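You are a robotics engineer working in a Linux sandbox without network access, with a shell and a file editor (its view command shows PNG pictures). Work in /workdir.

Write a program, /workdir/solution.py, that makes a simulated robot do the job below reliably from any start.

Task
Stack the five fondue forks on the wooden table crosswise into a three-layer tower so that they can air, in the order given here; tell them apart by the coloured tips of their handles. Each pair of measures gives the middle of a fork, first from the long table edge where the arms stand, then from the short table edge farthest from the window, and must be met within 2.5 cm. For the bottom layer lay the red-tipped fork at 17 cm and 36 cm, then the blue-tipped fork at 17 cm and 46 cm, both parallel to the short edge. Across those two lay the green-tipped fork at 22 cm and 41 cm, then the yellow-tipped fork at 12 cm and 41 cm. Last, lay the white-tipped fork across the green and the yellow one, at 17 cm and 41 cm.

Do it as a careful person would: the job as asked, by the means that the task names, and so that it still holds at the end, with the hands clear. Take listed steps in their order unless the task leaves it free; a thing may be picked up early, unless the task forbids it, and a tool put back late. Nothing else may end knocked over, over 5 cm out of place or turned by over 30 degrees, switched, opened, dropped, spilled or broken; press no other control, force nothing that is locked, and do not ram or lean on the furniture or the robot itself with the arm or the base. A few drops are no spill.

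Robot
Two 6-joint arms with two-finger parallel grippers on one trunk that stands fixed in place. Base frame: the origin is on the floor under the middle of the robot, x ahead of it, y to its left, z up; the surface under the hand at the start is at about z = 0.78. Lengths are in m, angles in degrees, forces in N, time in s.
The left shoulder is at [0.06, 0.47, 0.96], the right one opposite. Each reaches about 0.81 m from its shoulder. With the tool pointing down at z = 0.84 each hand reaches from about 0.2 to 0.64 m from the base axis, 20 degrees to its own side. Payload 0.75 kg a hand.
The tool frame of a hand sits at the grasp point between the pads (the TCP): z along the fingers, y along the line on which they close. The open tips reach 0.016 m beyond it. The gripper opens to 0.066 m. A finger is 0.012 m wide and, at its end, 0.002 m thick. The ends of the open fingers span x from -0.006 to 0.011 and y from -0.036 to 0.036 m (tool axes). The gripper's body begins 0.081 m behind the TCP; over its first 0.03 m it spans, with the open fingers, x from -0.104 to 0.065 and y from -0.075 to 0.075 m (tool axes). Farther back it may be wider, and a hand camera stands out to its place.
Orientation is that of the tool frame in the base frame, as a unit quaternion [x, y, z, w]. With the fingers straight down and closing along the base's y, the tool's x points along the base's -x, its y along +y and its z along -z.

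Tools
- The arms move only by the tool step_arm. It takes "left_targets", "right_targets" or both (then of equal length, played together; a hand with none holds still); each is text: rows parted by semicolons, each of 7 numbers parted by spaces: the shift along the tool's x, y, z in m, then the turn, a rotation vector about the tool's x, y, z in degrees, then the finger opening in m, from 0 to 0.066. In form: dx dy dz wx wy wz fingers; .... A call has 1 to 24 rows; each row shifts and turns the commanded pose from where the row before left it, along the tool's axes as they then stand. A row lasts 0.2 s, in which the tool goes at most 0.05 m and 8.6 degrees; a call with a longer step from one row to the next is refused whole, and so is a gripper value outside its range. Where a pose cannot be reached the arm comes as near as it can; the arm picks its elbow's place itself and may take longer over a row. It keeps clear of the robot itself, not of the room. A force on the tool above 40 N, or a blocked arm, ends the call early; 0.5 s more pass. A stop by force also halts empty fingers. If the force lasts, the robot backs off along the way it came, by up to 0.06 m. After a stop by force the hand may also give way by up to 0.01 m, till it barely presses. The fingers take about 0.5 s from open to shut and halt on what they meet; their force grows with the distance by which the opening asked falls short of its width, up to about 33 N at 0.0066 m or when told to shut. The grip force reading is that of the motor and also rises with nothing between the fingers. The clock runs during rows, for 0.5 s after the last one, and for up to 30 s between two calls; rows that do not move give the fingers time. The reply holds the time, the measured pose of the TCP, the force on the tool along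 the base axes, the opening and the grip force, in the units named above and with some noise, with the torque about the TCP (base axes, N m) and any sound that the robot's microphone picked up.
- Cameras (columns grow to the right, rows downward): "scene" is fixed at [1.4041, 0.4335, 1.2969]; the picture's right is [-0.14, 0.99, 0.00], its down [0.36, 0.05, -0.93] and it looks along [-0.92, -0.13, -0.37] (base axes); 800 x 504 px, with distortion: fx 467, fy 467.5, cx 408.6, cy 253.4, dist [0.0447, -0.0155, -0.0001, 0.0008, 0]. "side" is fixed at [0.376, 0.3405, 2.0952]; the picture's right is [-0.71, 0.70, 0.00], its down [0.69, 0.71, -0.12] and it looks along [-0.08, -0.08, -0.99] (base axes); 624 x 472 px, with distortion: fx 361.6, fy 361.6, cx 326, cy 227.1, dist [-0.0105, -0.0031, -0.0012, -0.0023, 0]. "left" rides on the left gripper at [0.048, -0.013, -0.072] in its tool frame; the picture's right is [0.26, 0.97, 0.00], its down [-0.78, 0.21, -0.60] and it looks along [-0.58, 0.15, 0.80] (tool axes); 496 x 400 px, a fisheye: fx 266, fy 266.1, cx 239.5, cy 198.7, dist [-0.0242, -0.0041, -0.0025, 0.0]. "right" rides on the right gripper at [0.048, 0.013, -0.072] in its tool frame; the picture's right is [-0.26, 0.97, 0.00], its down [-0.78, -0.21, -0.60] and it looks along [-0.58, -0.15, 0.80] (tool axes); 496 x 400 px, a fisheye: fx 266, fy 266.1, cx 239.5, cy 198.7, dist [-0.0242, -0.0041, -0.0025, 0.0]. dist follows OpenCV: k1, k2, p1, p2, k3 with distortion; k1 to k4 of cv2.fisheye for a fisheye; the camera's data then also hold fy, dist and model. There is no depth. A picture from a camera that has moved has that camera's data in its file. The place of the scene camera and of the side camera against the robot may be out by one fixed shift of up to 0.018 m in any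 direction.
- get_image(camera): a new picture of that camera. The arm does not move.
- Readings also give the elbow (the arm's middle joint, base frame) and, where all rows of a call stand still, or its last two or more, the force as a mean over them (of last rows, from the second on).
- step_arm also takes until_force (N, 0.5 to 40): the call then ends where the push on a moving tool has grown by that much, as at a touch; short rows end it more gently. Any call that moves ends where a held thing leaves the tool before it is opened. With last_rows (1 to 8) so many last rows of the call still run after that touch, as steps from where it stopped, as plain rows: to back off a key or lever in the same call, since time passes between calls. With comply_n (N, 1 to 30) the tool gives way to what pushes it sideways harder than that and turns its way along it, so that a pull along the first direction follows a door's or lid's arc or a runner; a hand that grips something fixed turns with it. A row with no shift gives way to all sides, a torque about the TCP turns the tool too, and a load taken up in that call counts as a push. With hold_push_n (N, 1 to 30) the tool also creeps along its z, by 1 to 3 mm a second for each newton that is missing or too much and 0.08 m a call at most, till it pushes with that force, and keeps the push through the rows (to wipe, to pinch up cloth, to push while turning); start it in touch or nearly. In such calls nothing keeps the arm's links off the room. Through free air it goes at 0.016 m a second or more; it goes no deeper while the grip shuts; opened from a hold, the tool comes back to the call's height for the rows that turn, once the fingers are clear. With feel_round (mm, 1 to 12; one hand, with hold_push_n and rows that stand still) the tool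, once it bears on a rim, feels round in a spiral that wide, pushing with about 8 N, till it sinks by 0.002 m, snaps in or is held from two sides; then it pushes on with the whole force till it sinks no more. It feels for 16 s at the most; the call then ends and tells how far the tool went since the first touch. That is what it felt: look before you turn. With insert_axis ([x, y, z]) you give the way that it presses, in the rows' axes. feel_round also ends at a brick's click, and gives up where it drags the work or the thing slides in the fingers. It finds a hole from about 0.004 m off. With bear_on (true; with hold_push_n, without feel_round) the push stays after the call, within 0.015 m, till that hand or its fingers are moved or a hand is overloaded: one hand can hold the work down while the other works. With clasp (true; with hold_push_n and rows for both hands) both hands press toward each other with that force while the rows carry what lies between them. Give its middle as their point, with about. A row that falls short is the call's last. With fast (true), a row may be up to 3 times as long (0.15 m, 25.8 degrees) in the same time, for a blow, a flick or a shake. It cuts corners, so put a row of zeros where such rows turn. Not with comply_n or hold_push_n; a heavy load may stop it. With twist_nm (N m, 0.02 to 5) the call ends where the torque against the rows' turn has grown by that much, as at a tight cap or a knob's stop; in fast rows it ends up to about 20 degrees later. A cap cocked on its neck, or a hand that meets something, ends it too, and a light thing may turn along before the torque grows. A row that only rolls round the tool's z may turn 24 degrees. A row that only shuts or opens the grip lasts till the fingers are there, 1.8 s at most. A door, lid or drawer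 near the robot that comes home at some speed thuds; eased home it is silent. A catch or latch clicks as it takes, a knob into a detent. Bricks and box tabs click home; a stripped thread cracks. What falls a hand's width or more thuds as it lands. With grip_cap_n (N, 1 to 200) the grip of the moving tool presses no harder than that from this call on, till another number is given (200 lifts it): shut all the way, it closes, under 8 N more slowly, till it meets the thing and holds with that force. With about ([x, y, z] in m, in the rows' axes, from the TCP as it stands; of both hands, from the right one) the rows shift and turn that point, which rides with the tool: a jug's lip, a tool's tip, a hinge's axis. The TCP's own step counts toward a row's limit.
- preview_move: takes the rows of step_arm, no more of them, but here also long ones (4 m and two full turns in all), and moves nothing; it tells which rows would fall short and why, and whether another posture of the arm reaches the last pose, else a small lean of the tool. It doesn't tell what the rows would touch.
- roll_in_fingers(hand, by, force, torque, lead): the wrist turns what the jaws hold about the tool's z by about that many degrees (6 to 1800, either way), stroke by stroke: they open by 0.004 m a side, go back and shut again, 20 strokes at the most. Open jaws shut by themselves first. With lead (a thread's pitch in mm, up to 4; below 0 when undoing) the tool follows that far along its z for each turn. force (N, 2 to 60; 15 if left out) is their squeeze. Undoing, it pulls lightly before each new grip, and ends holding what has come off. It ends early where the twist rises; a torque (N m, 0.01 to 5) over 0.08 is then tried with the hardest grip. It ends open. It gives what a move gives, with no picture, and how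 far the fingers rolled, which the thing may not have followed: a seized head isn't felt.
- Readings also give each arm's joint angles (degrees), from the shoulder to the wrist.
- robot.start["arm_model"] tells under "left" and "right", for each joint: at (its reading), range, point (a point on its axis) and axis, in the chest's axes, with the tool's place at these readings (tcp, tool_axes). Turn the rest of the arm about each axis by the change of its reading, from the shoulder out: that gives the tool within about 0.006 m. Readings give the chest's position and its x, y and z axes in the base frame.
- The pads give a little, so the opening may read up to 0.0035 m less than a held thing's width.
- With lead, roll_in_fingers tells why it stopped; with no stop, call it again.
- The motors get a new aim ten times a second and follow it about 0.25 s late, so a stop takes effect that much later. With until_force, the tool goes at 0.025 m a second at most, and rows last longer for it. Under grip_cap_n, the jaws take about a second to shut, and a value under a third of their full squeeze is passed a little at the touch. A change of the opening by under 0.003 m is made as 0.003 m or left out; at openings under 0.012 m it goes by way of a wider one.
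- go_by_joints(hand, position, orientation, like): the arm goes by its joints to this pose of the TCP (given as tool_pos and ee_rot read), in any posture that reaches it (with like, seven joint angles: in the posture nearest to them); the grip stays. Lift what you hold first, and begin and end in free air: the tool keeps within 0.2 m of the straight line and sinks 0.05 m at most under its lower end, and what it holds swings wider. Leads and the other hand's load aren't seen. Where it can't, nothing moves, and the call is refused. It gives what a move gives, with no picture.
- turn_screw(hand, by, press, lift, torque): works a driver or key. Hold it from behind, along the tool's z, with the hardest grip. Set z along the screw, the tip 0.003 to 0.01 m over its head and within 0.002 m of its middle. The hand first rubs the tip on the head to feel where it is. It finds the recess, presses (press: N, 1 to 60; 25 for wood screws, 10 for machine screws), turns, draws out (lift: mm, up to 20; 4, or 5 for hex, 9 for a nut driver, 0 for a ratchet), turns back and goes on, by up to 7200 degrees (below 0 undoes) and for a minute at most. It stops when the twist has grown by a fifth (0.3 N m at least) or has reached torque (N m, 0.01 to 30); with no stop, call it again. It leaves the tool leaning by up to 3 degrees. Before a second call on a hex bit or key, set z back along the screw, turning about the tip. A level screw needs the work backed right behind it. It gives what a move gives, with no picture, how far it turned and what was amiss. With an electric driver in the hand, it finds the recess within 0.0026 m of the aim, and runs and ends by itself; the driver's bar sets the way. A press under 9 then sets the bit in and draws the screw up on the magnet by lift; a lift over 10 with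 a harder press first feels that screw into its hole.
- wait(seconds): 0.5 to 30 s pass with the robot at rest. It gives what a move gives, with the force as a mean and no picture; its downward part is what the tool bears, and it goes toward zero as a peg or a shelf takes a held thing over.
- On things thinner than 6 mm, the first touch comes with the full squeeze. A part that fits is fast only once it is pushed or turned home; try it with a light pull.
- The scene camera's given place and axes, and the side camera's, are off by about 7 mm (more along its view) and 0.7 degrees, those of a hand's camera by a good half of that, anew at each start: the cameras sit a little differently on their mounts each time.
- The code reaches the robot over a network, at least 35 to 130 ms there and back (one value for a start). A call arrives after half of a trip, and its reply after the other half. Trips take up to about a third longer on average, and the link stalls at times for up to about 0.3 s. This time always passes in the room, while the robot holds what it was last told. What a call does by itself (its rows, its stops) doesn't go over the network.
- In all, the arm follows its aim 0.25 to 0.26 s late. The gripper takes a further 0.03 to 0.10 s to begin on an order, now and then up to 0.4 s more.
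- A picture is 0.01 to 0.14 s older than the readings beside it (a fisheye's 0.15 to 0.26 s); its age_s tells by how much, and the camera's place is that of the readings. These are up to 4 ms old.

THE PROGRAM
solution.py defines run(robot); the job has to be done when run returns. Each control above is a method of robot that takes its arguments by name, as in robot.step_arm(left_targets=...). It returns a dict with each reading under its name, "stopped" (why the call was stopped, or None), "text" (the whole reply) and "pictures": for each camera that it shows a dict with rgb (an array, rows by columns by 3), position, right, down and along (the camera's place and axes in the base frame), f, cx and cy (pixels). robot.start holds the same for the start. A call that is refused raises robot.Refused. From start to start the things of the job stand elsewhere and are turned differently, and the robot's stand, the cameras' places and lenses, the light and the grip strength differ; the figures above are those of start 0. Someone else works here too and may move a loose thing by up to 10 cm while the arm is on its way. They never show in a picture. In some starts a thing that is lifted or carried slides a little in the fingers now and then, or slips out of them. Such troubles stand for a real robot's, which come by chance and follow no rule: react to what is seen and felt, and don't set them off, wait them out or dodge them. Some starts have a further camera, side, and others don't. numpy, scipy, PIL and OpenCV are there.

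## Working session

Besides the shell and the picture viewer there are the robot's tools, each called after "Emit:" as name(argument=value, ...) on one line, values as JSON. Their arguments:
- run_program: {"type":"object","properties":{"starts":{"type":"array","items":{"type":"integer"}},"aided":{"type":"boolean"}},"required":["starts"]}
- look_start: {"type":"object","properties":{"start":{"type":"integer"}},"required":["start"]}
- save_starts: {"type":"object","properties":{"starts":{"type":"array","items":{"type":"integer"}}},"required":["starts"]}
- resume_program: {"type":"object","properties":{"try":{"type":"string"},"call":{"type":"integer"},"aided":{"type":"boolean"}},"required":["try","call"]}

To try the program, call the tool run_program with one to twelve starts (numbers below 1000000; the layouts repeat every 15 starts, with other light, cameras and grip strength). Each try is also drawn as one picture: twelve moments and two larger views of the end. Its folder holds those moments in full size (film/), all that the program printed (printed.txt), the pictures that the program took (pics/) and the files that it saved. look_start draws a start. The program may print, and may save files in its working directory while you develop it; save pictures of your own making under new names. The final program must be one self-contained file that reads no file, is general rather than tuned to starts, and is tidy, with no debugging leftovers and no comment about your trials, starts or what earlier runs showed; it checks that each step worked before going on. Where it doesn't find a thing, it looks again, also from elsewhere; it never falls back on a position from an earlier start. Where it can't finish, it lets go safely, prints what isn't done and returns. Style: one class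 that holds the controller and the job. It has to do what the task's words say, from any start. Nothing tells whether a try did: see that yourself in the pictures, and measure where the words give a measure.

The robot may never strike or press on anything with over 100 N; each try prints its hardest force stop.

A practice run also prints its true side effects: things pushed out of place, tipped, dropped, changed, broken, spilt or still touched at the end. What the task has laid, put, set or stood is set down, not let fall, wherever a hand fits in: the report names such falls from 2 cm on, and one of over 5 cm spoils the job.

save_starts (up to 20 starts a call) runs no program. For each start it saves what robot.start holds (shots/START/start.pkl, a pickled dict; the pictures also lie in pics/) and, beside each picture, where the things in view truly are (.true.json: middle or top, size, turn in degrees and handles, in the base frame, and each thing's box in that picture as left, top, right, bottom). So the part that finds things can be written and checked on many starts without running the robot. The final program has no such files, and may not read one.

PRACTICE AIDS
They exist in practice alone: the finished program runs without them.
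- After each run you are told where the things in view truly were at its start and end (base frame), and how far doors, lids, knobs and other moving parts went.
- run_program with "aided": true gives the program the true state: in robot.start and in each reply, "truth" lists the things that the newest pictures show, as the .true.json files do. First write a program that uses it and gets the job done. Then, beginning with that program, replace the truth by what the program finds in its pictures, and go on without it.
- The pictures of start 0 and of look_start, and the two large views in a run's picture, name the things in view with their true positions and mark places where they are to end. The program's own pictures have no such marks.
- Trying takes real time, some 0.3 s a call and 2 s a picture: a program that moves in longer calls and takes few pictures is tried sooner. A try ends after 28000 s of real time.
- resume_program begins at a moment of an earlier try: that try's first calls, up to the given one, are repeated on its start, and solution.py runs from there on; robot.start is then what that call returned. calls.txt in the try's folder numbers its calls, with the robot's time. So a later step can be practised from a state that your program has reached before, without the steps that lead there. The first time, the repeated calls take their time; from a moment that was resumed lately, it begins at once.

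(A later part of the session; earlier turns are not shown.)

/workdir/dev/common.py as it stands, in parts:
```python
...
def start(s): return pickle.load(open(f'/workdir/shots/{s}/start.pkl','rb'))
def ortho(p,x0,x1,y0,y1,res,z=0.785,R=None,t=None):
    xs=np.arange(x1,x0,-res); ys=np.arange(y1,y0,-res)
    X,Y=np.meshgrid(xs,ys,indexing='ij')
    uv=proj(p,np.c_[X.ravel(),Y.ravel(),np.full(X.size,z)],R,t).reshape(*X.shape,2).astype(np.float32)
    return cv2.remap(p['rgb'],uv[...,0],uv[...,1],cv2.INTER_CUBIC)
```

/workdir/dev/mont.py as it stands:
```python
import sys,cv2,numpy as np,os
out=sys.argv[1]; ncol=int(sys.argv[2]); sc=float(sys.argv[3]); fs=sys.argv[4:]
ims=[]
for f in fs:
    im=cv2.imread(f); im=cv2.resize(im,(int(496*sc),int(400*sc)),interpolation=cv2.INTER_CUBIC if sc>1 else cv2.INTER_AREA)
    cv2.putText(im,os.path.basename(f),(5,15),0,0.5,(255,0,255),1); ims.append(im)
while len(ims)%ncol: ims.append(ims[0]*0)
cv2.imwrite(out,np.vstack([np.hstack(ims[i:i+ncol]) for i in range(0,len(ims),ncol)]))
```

View /workdir/v/o.png

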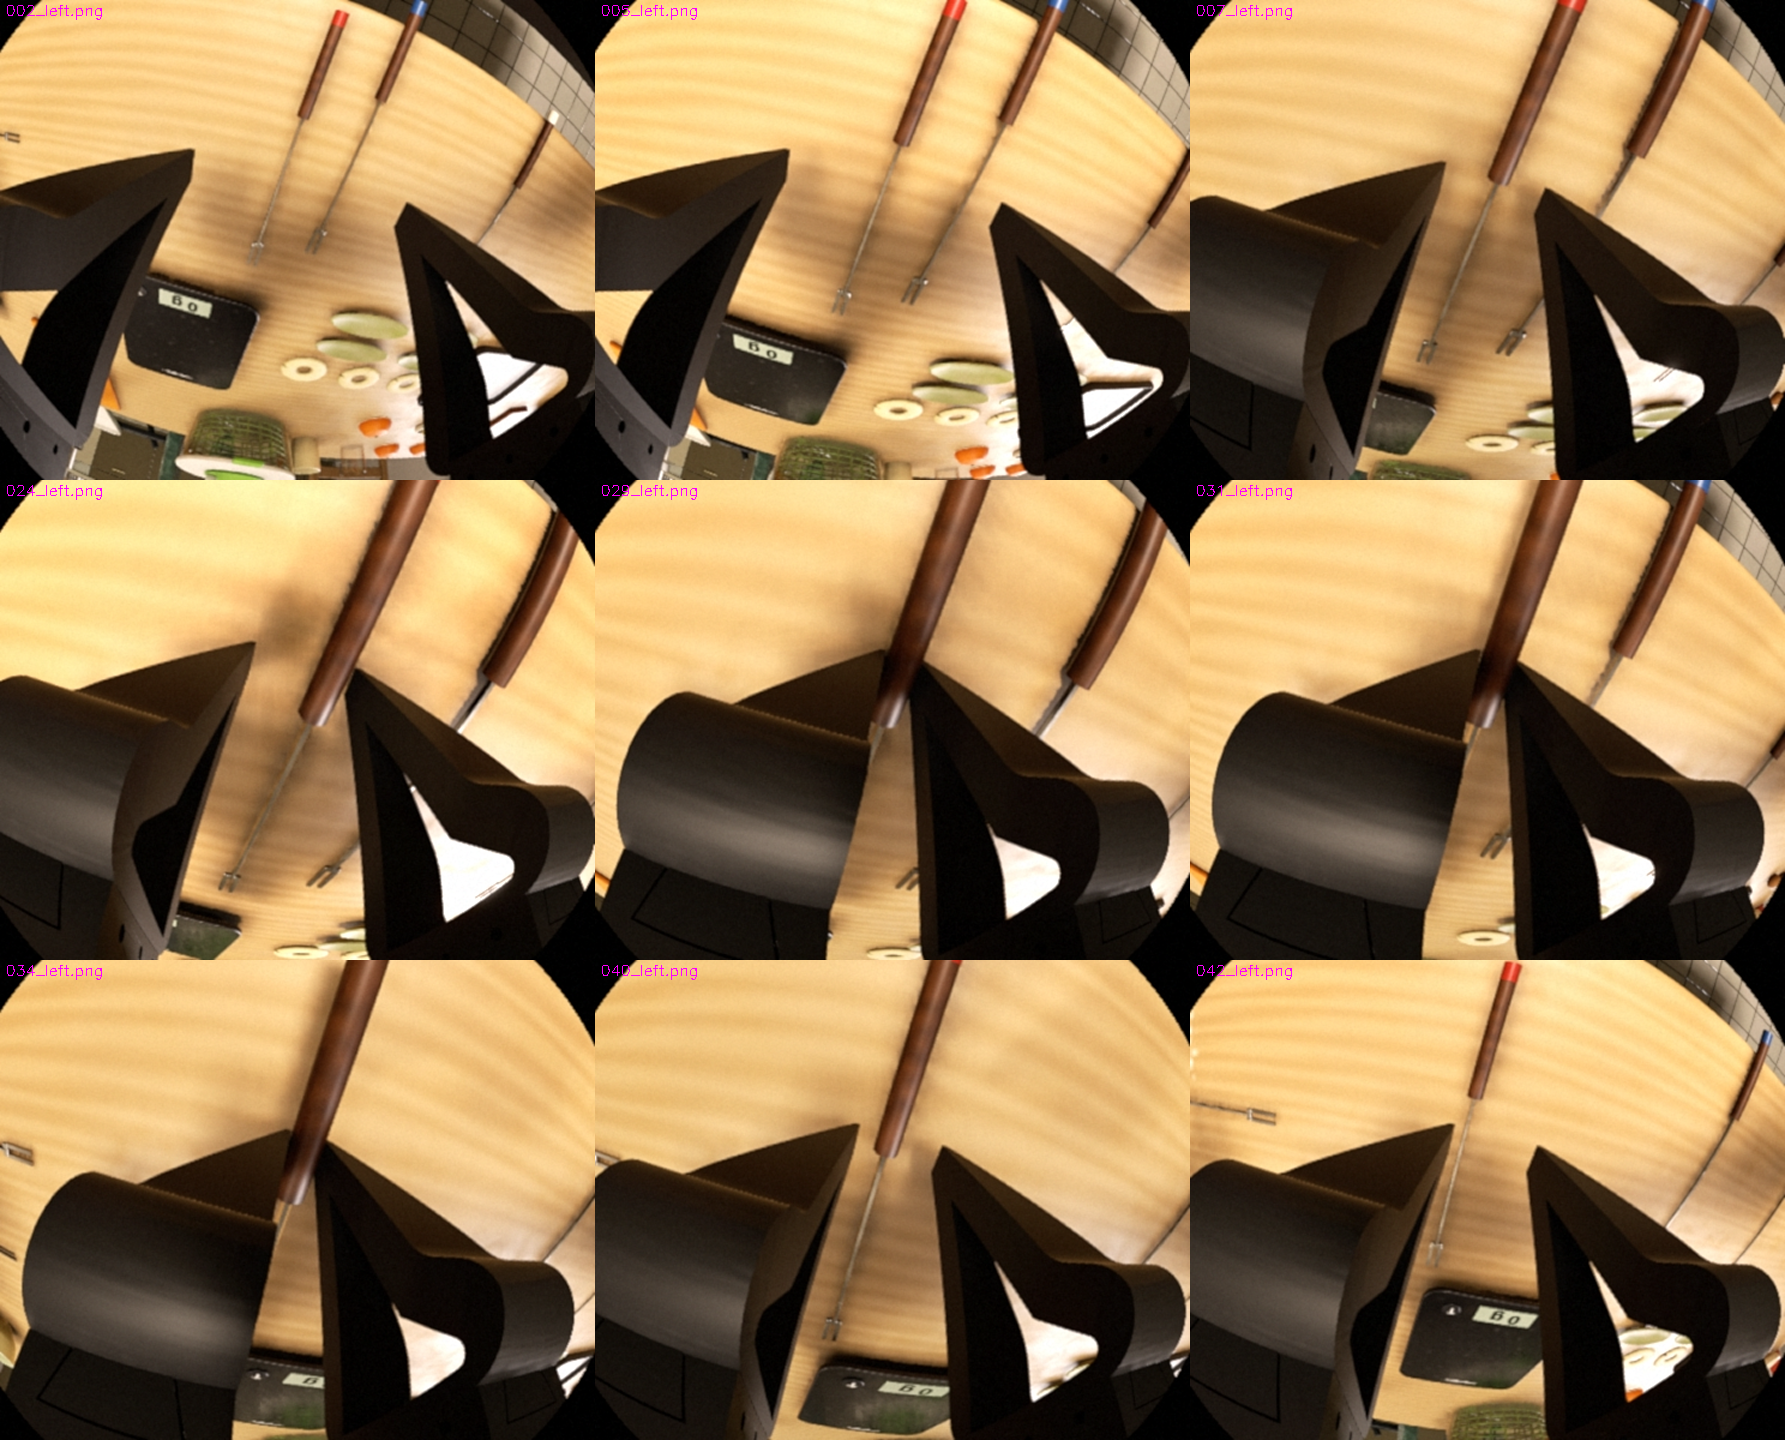

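View /workdir/runs/002_start0/film.png

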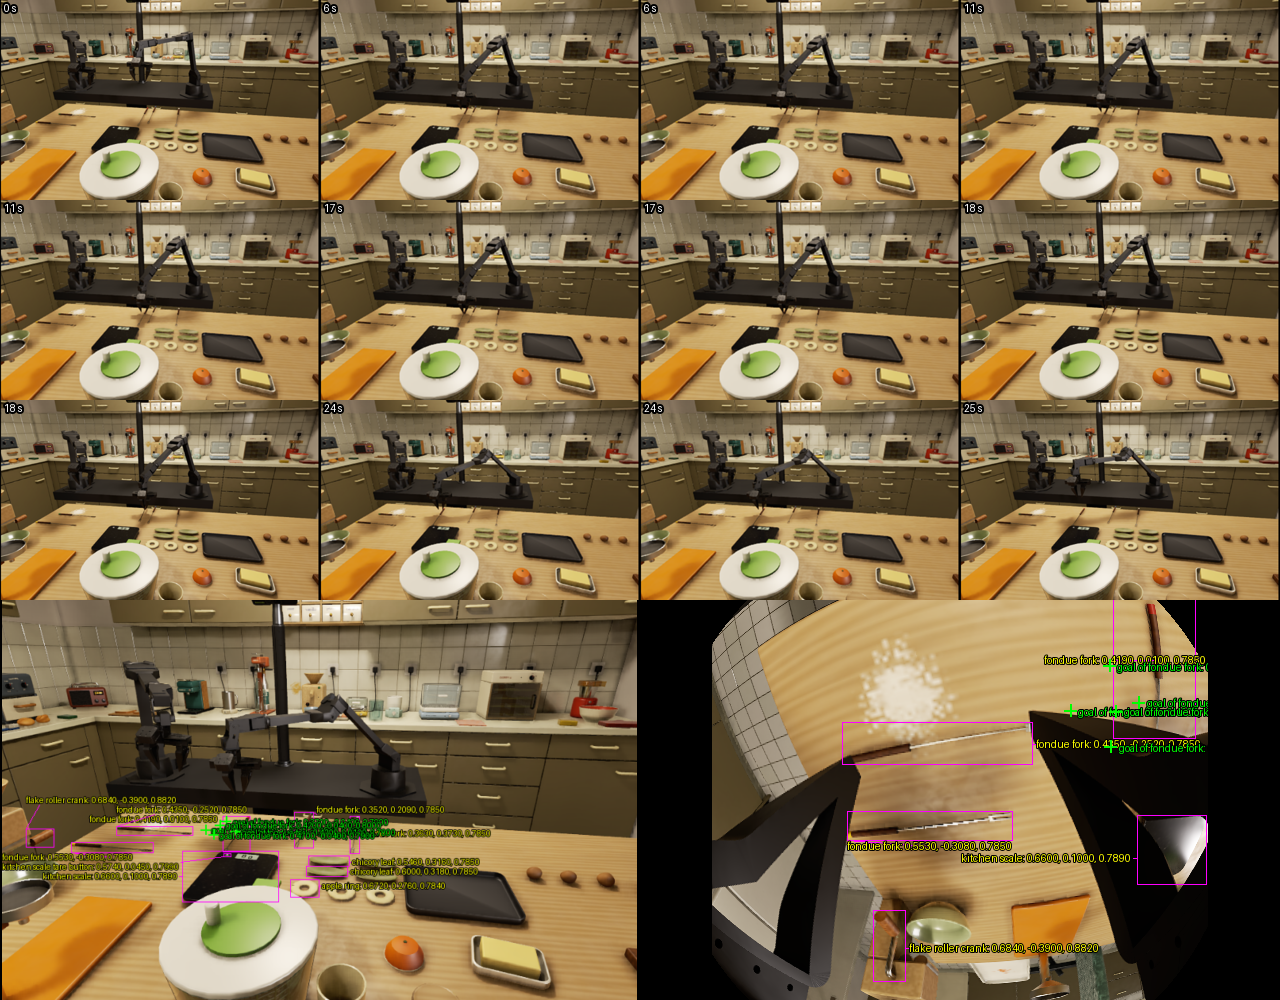

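```bash
cd /workdir/shots; python3 /workdir/dev/mont.py /workdir/v/o.png 5 0.75 {0..19}/pics/000_left.png;  python3 /workdir/dev/mont.py /workdir/v/o2.png 5 0.75 {0..19}/pics/000_right.png; cd ../dev; python3 -c "
from common import *
for s in range(0,20):
    d=start(s)
    for h in ['left','right']:
        p=d['pictures'][h]; R=Rot.from_quat(d[h+'_ee_rot'])
        print(s,h,R.inv().apply(p['position']-d[h+'_tool_pos']).round(4),R.inv().apply(p['along']).round(3),R.inv().apply(p['right']).round(3),p['f'],p['cx'],p['cy'],p['dist'][:2]) if s<6 else 0
"
```

```text
0 left [ 0.0483 -0.0122 -0.0726] [-0.576  0.154  0.803] [ 0.256  0.967 -0.001] 266.0 239.5 198.7 [-0.0242 -0.0041]
0 right [ 0.049   0.0135 -0.0721] [-0.577 -0.153  0.802] [-0.257  0.966 -0.001] 266.0 239.5 198.7 [-0.0242 -0.0041]
1 left [ 0.0474 -0.0118 -0.0724] [-0.576  0.154  0.803] [ 0.256  0.967 -0.002] 266.0 239.5 198.7 [-0.0242 -0.0041]
1 right [ 0.0485  0.0146 -0.0722] [-0.578 -0.152  0.802] [-0.255  0.967 -0.   ] 266.0 239.5 198.7 [-0.0242 -0.0041]
2 left [ 0.0476 -0.0129 -0.0726] [-0.577  0.153  0.802] [0.257 0.966 0.001] 266.0 239.5 198.7 [-0.0242 -0.0041]
2 right [ 0.0474  0.0139 -0.0721] [-0.577 -0.151  0.803] [-0.255  0.967 -0.001] 266.0 239.5 198.7 [-0.0242 -0.0041]
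3 left [ 0.0479 -0.0134 -0.0722] [-0.577  0.153  0.802] [ 0.256  0.967 -0.001] 266.0 239.5 198.7 [-0.0242 -0.0041]
3 right [ 0.0474  0.0132 -0.0723] [-0.575 -0.153  0.803] [-0.256  0.967  0.   ] 266.0 239.5 198.7 [-0.0242 -0.0041]
4 left [ 0.0486 -0.0122 -0.0721] [-0.577  0.152  0.802] [0.256 0.967 0.001] 266.0 239.5 198.7 [-0.0242 -0.0041]
4 right [ 0.0497  0.0136 -0.0722] [-0.578 -0.154  0.801] [-0.256  0.967  0.002] 266.0 239.5 198.7 [-0.0242 -0.0041]
5 left [ 0.0478 -0.0135 -0.0726] [-0.576  0.153  0.803] [0.256 0.967 0.   ] 266.0 239.5 198.7 [-0.0242 -0.0041]
5 right [ 0.0466  0.0124 -0.0721] [-0.576 -0.152  0.803] [-0.256  0.967  0.   ] 266.0 239.5 198.7 [-0.0242 -0.0041]
```

View /workdir/v/o.png

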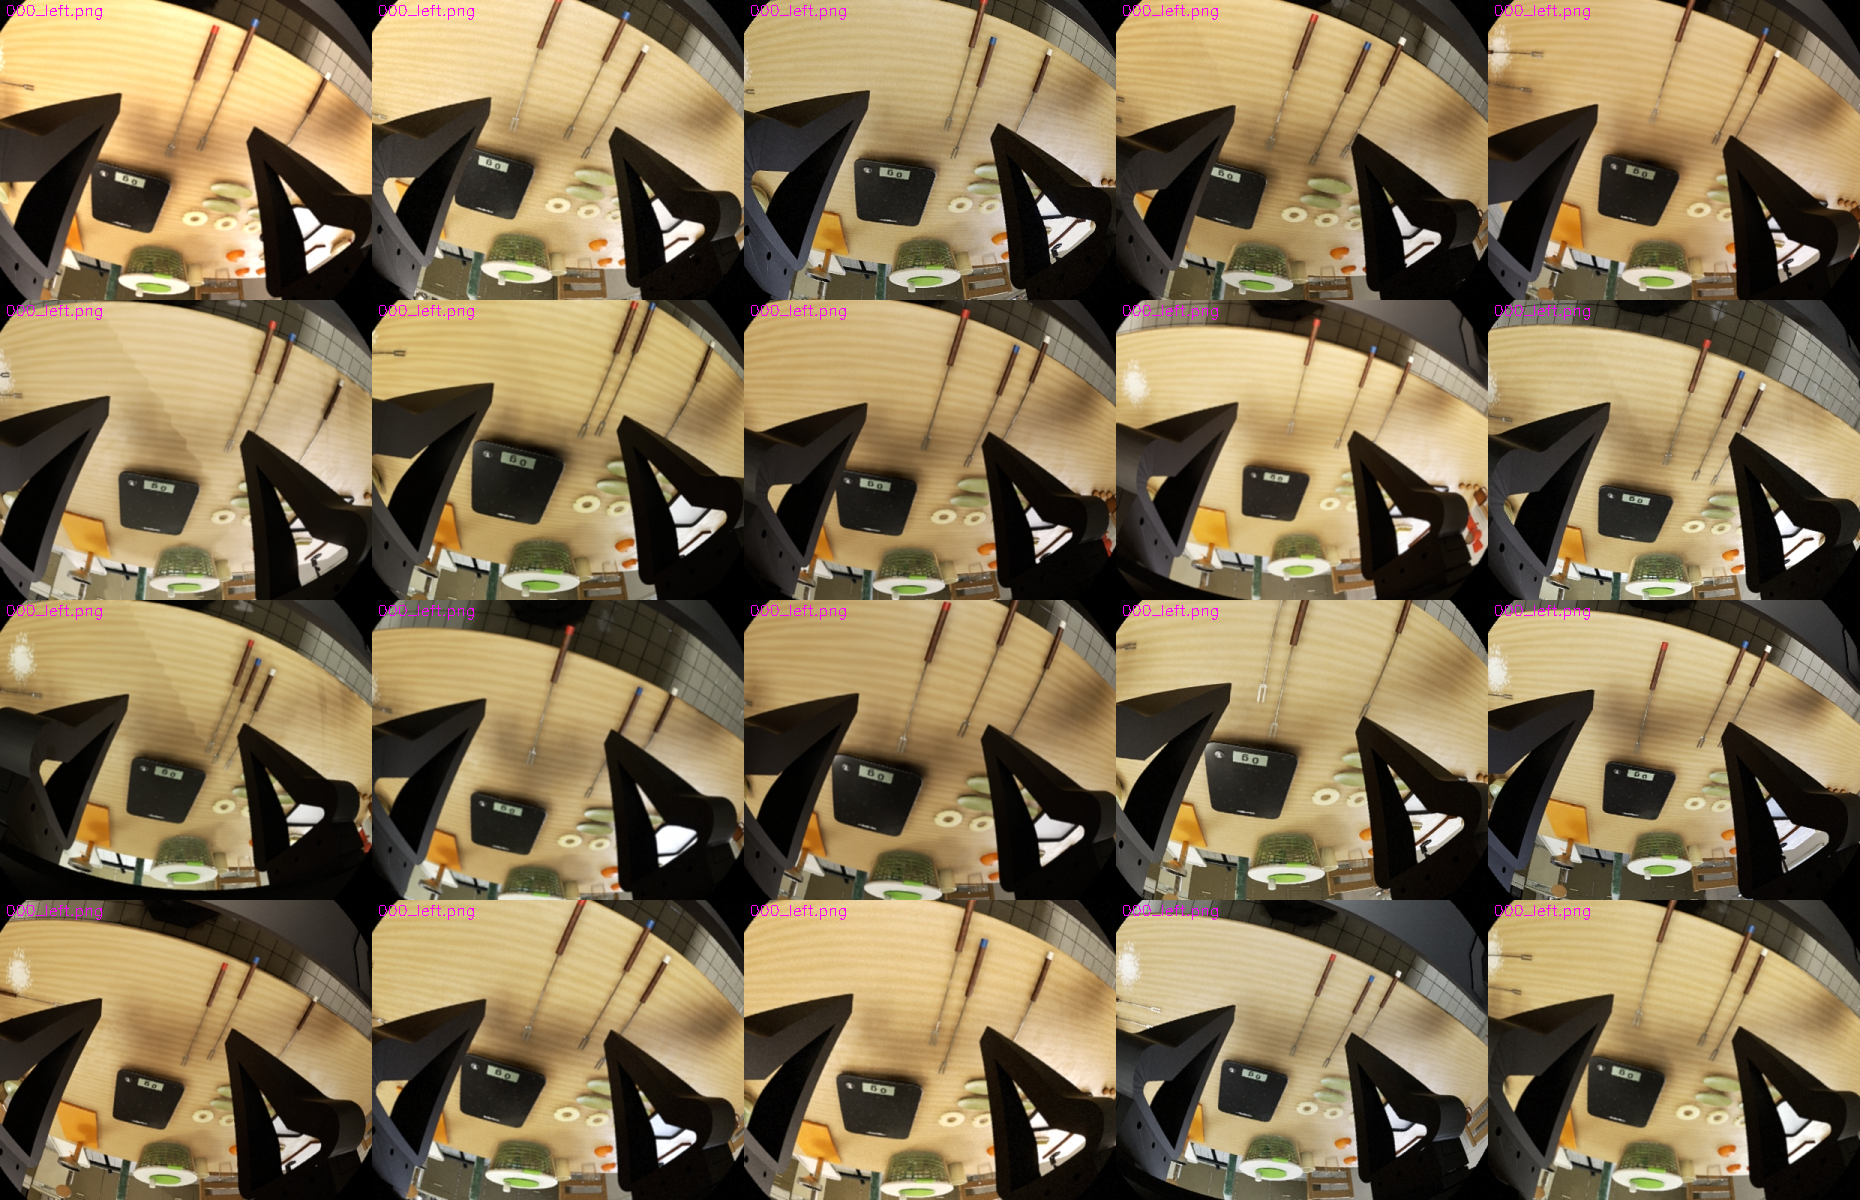

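View /workdir/v/o2.png

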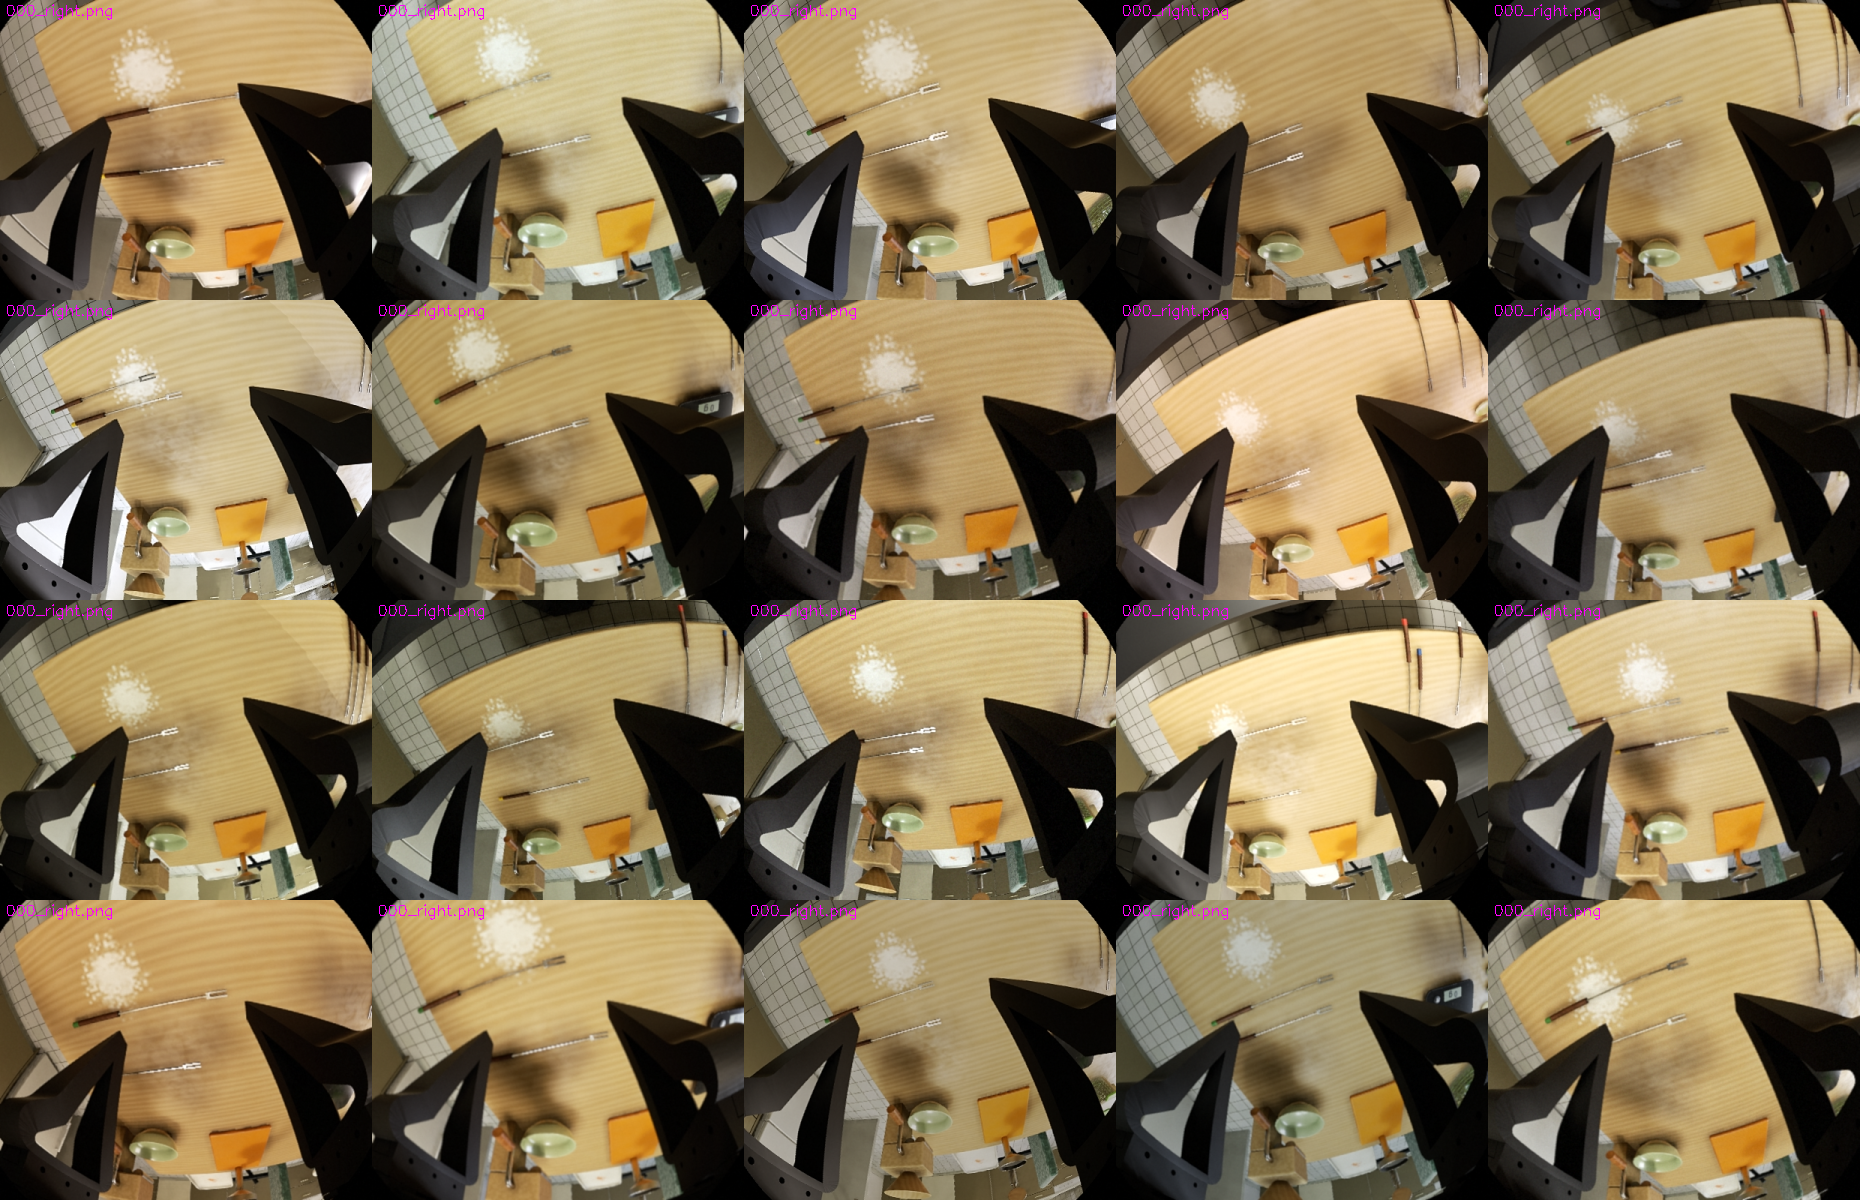

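```bash
cd /workdir/dev; cat > a2.py <<'EOF'
from common import *
L=pickle.load(open('../runs/002_start0/log.pkl','rb'))
print(L[0][2]['taken'], L[0][2]['pictures']['left'].keys())
rows=[]
for tag,h,r in L:
    if tag in('h150','h80','h30','down2','up'):
        p=r['pictures'][h]
        y=0.159 if tag!='up' else 0.01; x=0.386 if tag!='up' else 0.419
        im=ortho(p,x-0.15,x+0.15,y-0.03,y+0.03,0.0002).copy()
        im=np.ascontiguousarray(np.rot90(im,-1))
        for k in range(31): cv2.line(im,(k*50,0),(k*50,8 if k%5 else 20),(0,0,255),1)
        rows.append(im)
cv2.imwrite('../v/o.png',np.vstack(rows)[...,::-1])
ims=[]
for s in range(6):
  row=[]
  for h in ('left','right'):
    im=start(s)['pictures'][h]['rgb']
    row.append(cv2.resize((np.clip((im[90:230,110:390]/255.)**0.6,0,1)*255).astype(np.uint8),None,fx=3,fy=3,interpolation=cv2.INTER_CUBIC))
  ims.append(np.hstack(row))
cv2.imwrite('../v/o2.png',np.vstack(ims[:3])[...,::-1])
EOF
python3 a2.py
```

```text
 dict_keys(['position', 'right', 'down', 'along', 'f', 'cx', 'cy', 'fy', 'dist', 'model', 'age_s', 'rgb'])Traceback (most recent call last):
  File "/workdir/dev/a2.py", line 13, in <module>
    cv2.imwrite('../v/o.png',np.vstack(rows)[...,::-1])
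                             ~~~~~~~~~^^^^^^
    return _nx.concatenate(arrs, 0, dtype=dtype, casting=casting)
           ~~~~~~~~~~~~~~~^^^^^^^^^^^^^^^^^^^^^^^^^^^^^^^^^^^^^^^
ValueError: all the input array dimensions except for the concatenation axis must match exactly, but along dimension 1, the array at index 0 has size 1501 and the array at index 4 has size 1500
```

View /workdir/v/o.png

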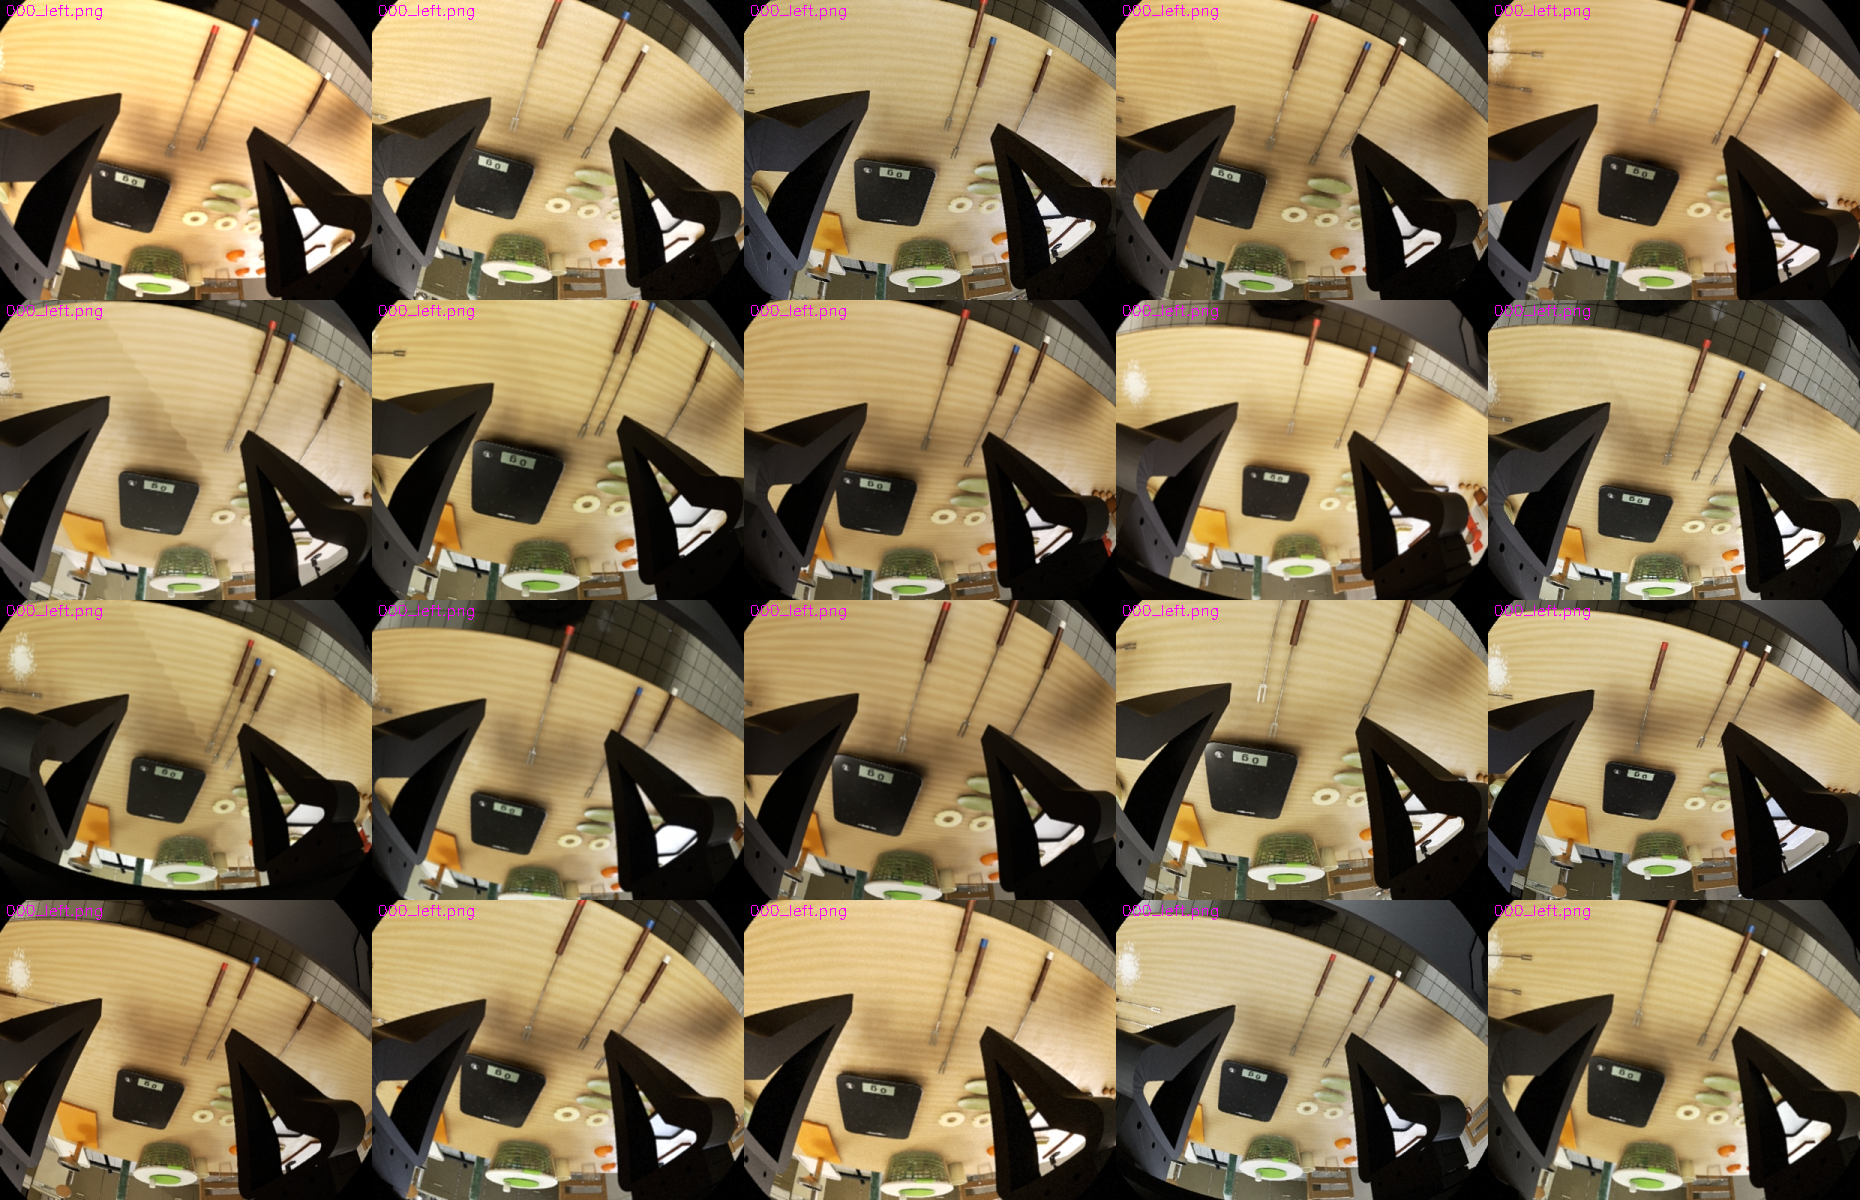

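View /workdir/v/o2.png

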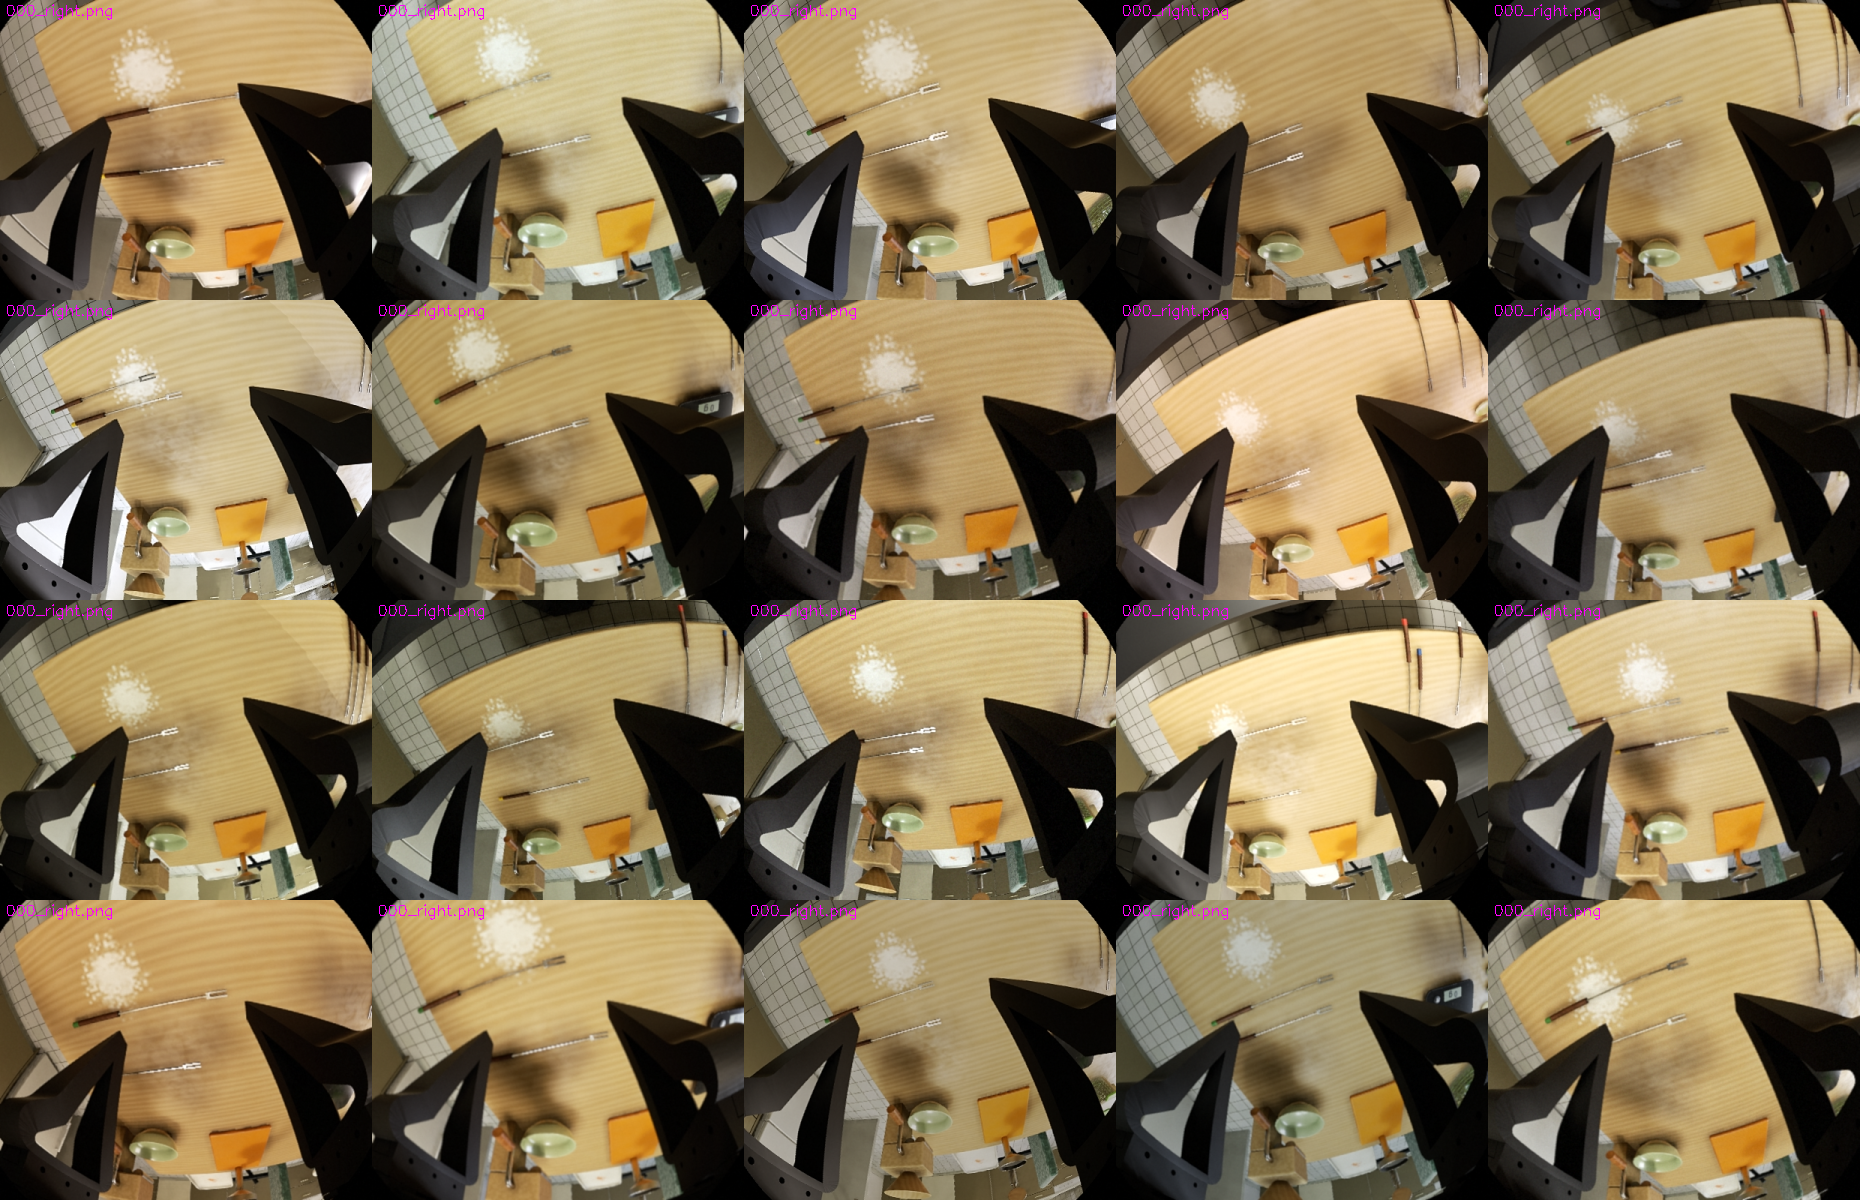

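```bash
cd /workdir/dev; sed -i 's/rows.append(im)$/rows.append(im[:300,:1500])/' a2.py; python3 a2.py && python3 -c "
import cv2,numpy as np
a=cv2.imread('../v/o.png');b=cv2.imread('../v/o2.png')
cv2.imwrite('../v/o.png',np.vstack([a[:,:1500][np.r_[50:250,350:550,650:850,950:1150]],b[:840,:1500]]))"
```

```text
 dict_keys(['position', 'right', 'down', 'along', 'f', 'cx', 'cy', 'fy', 'dist', 'model', 'age_s', 'rgb'])
```

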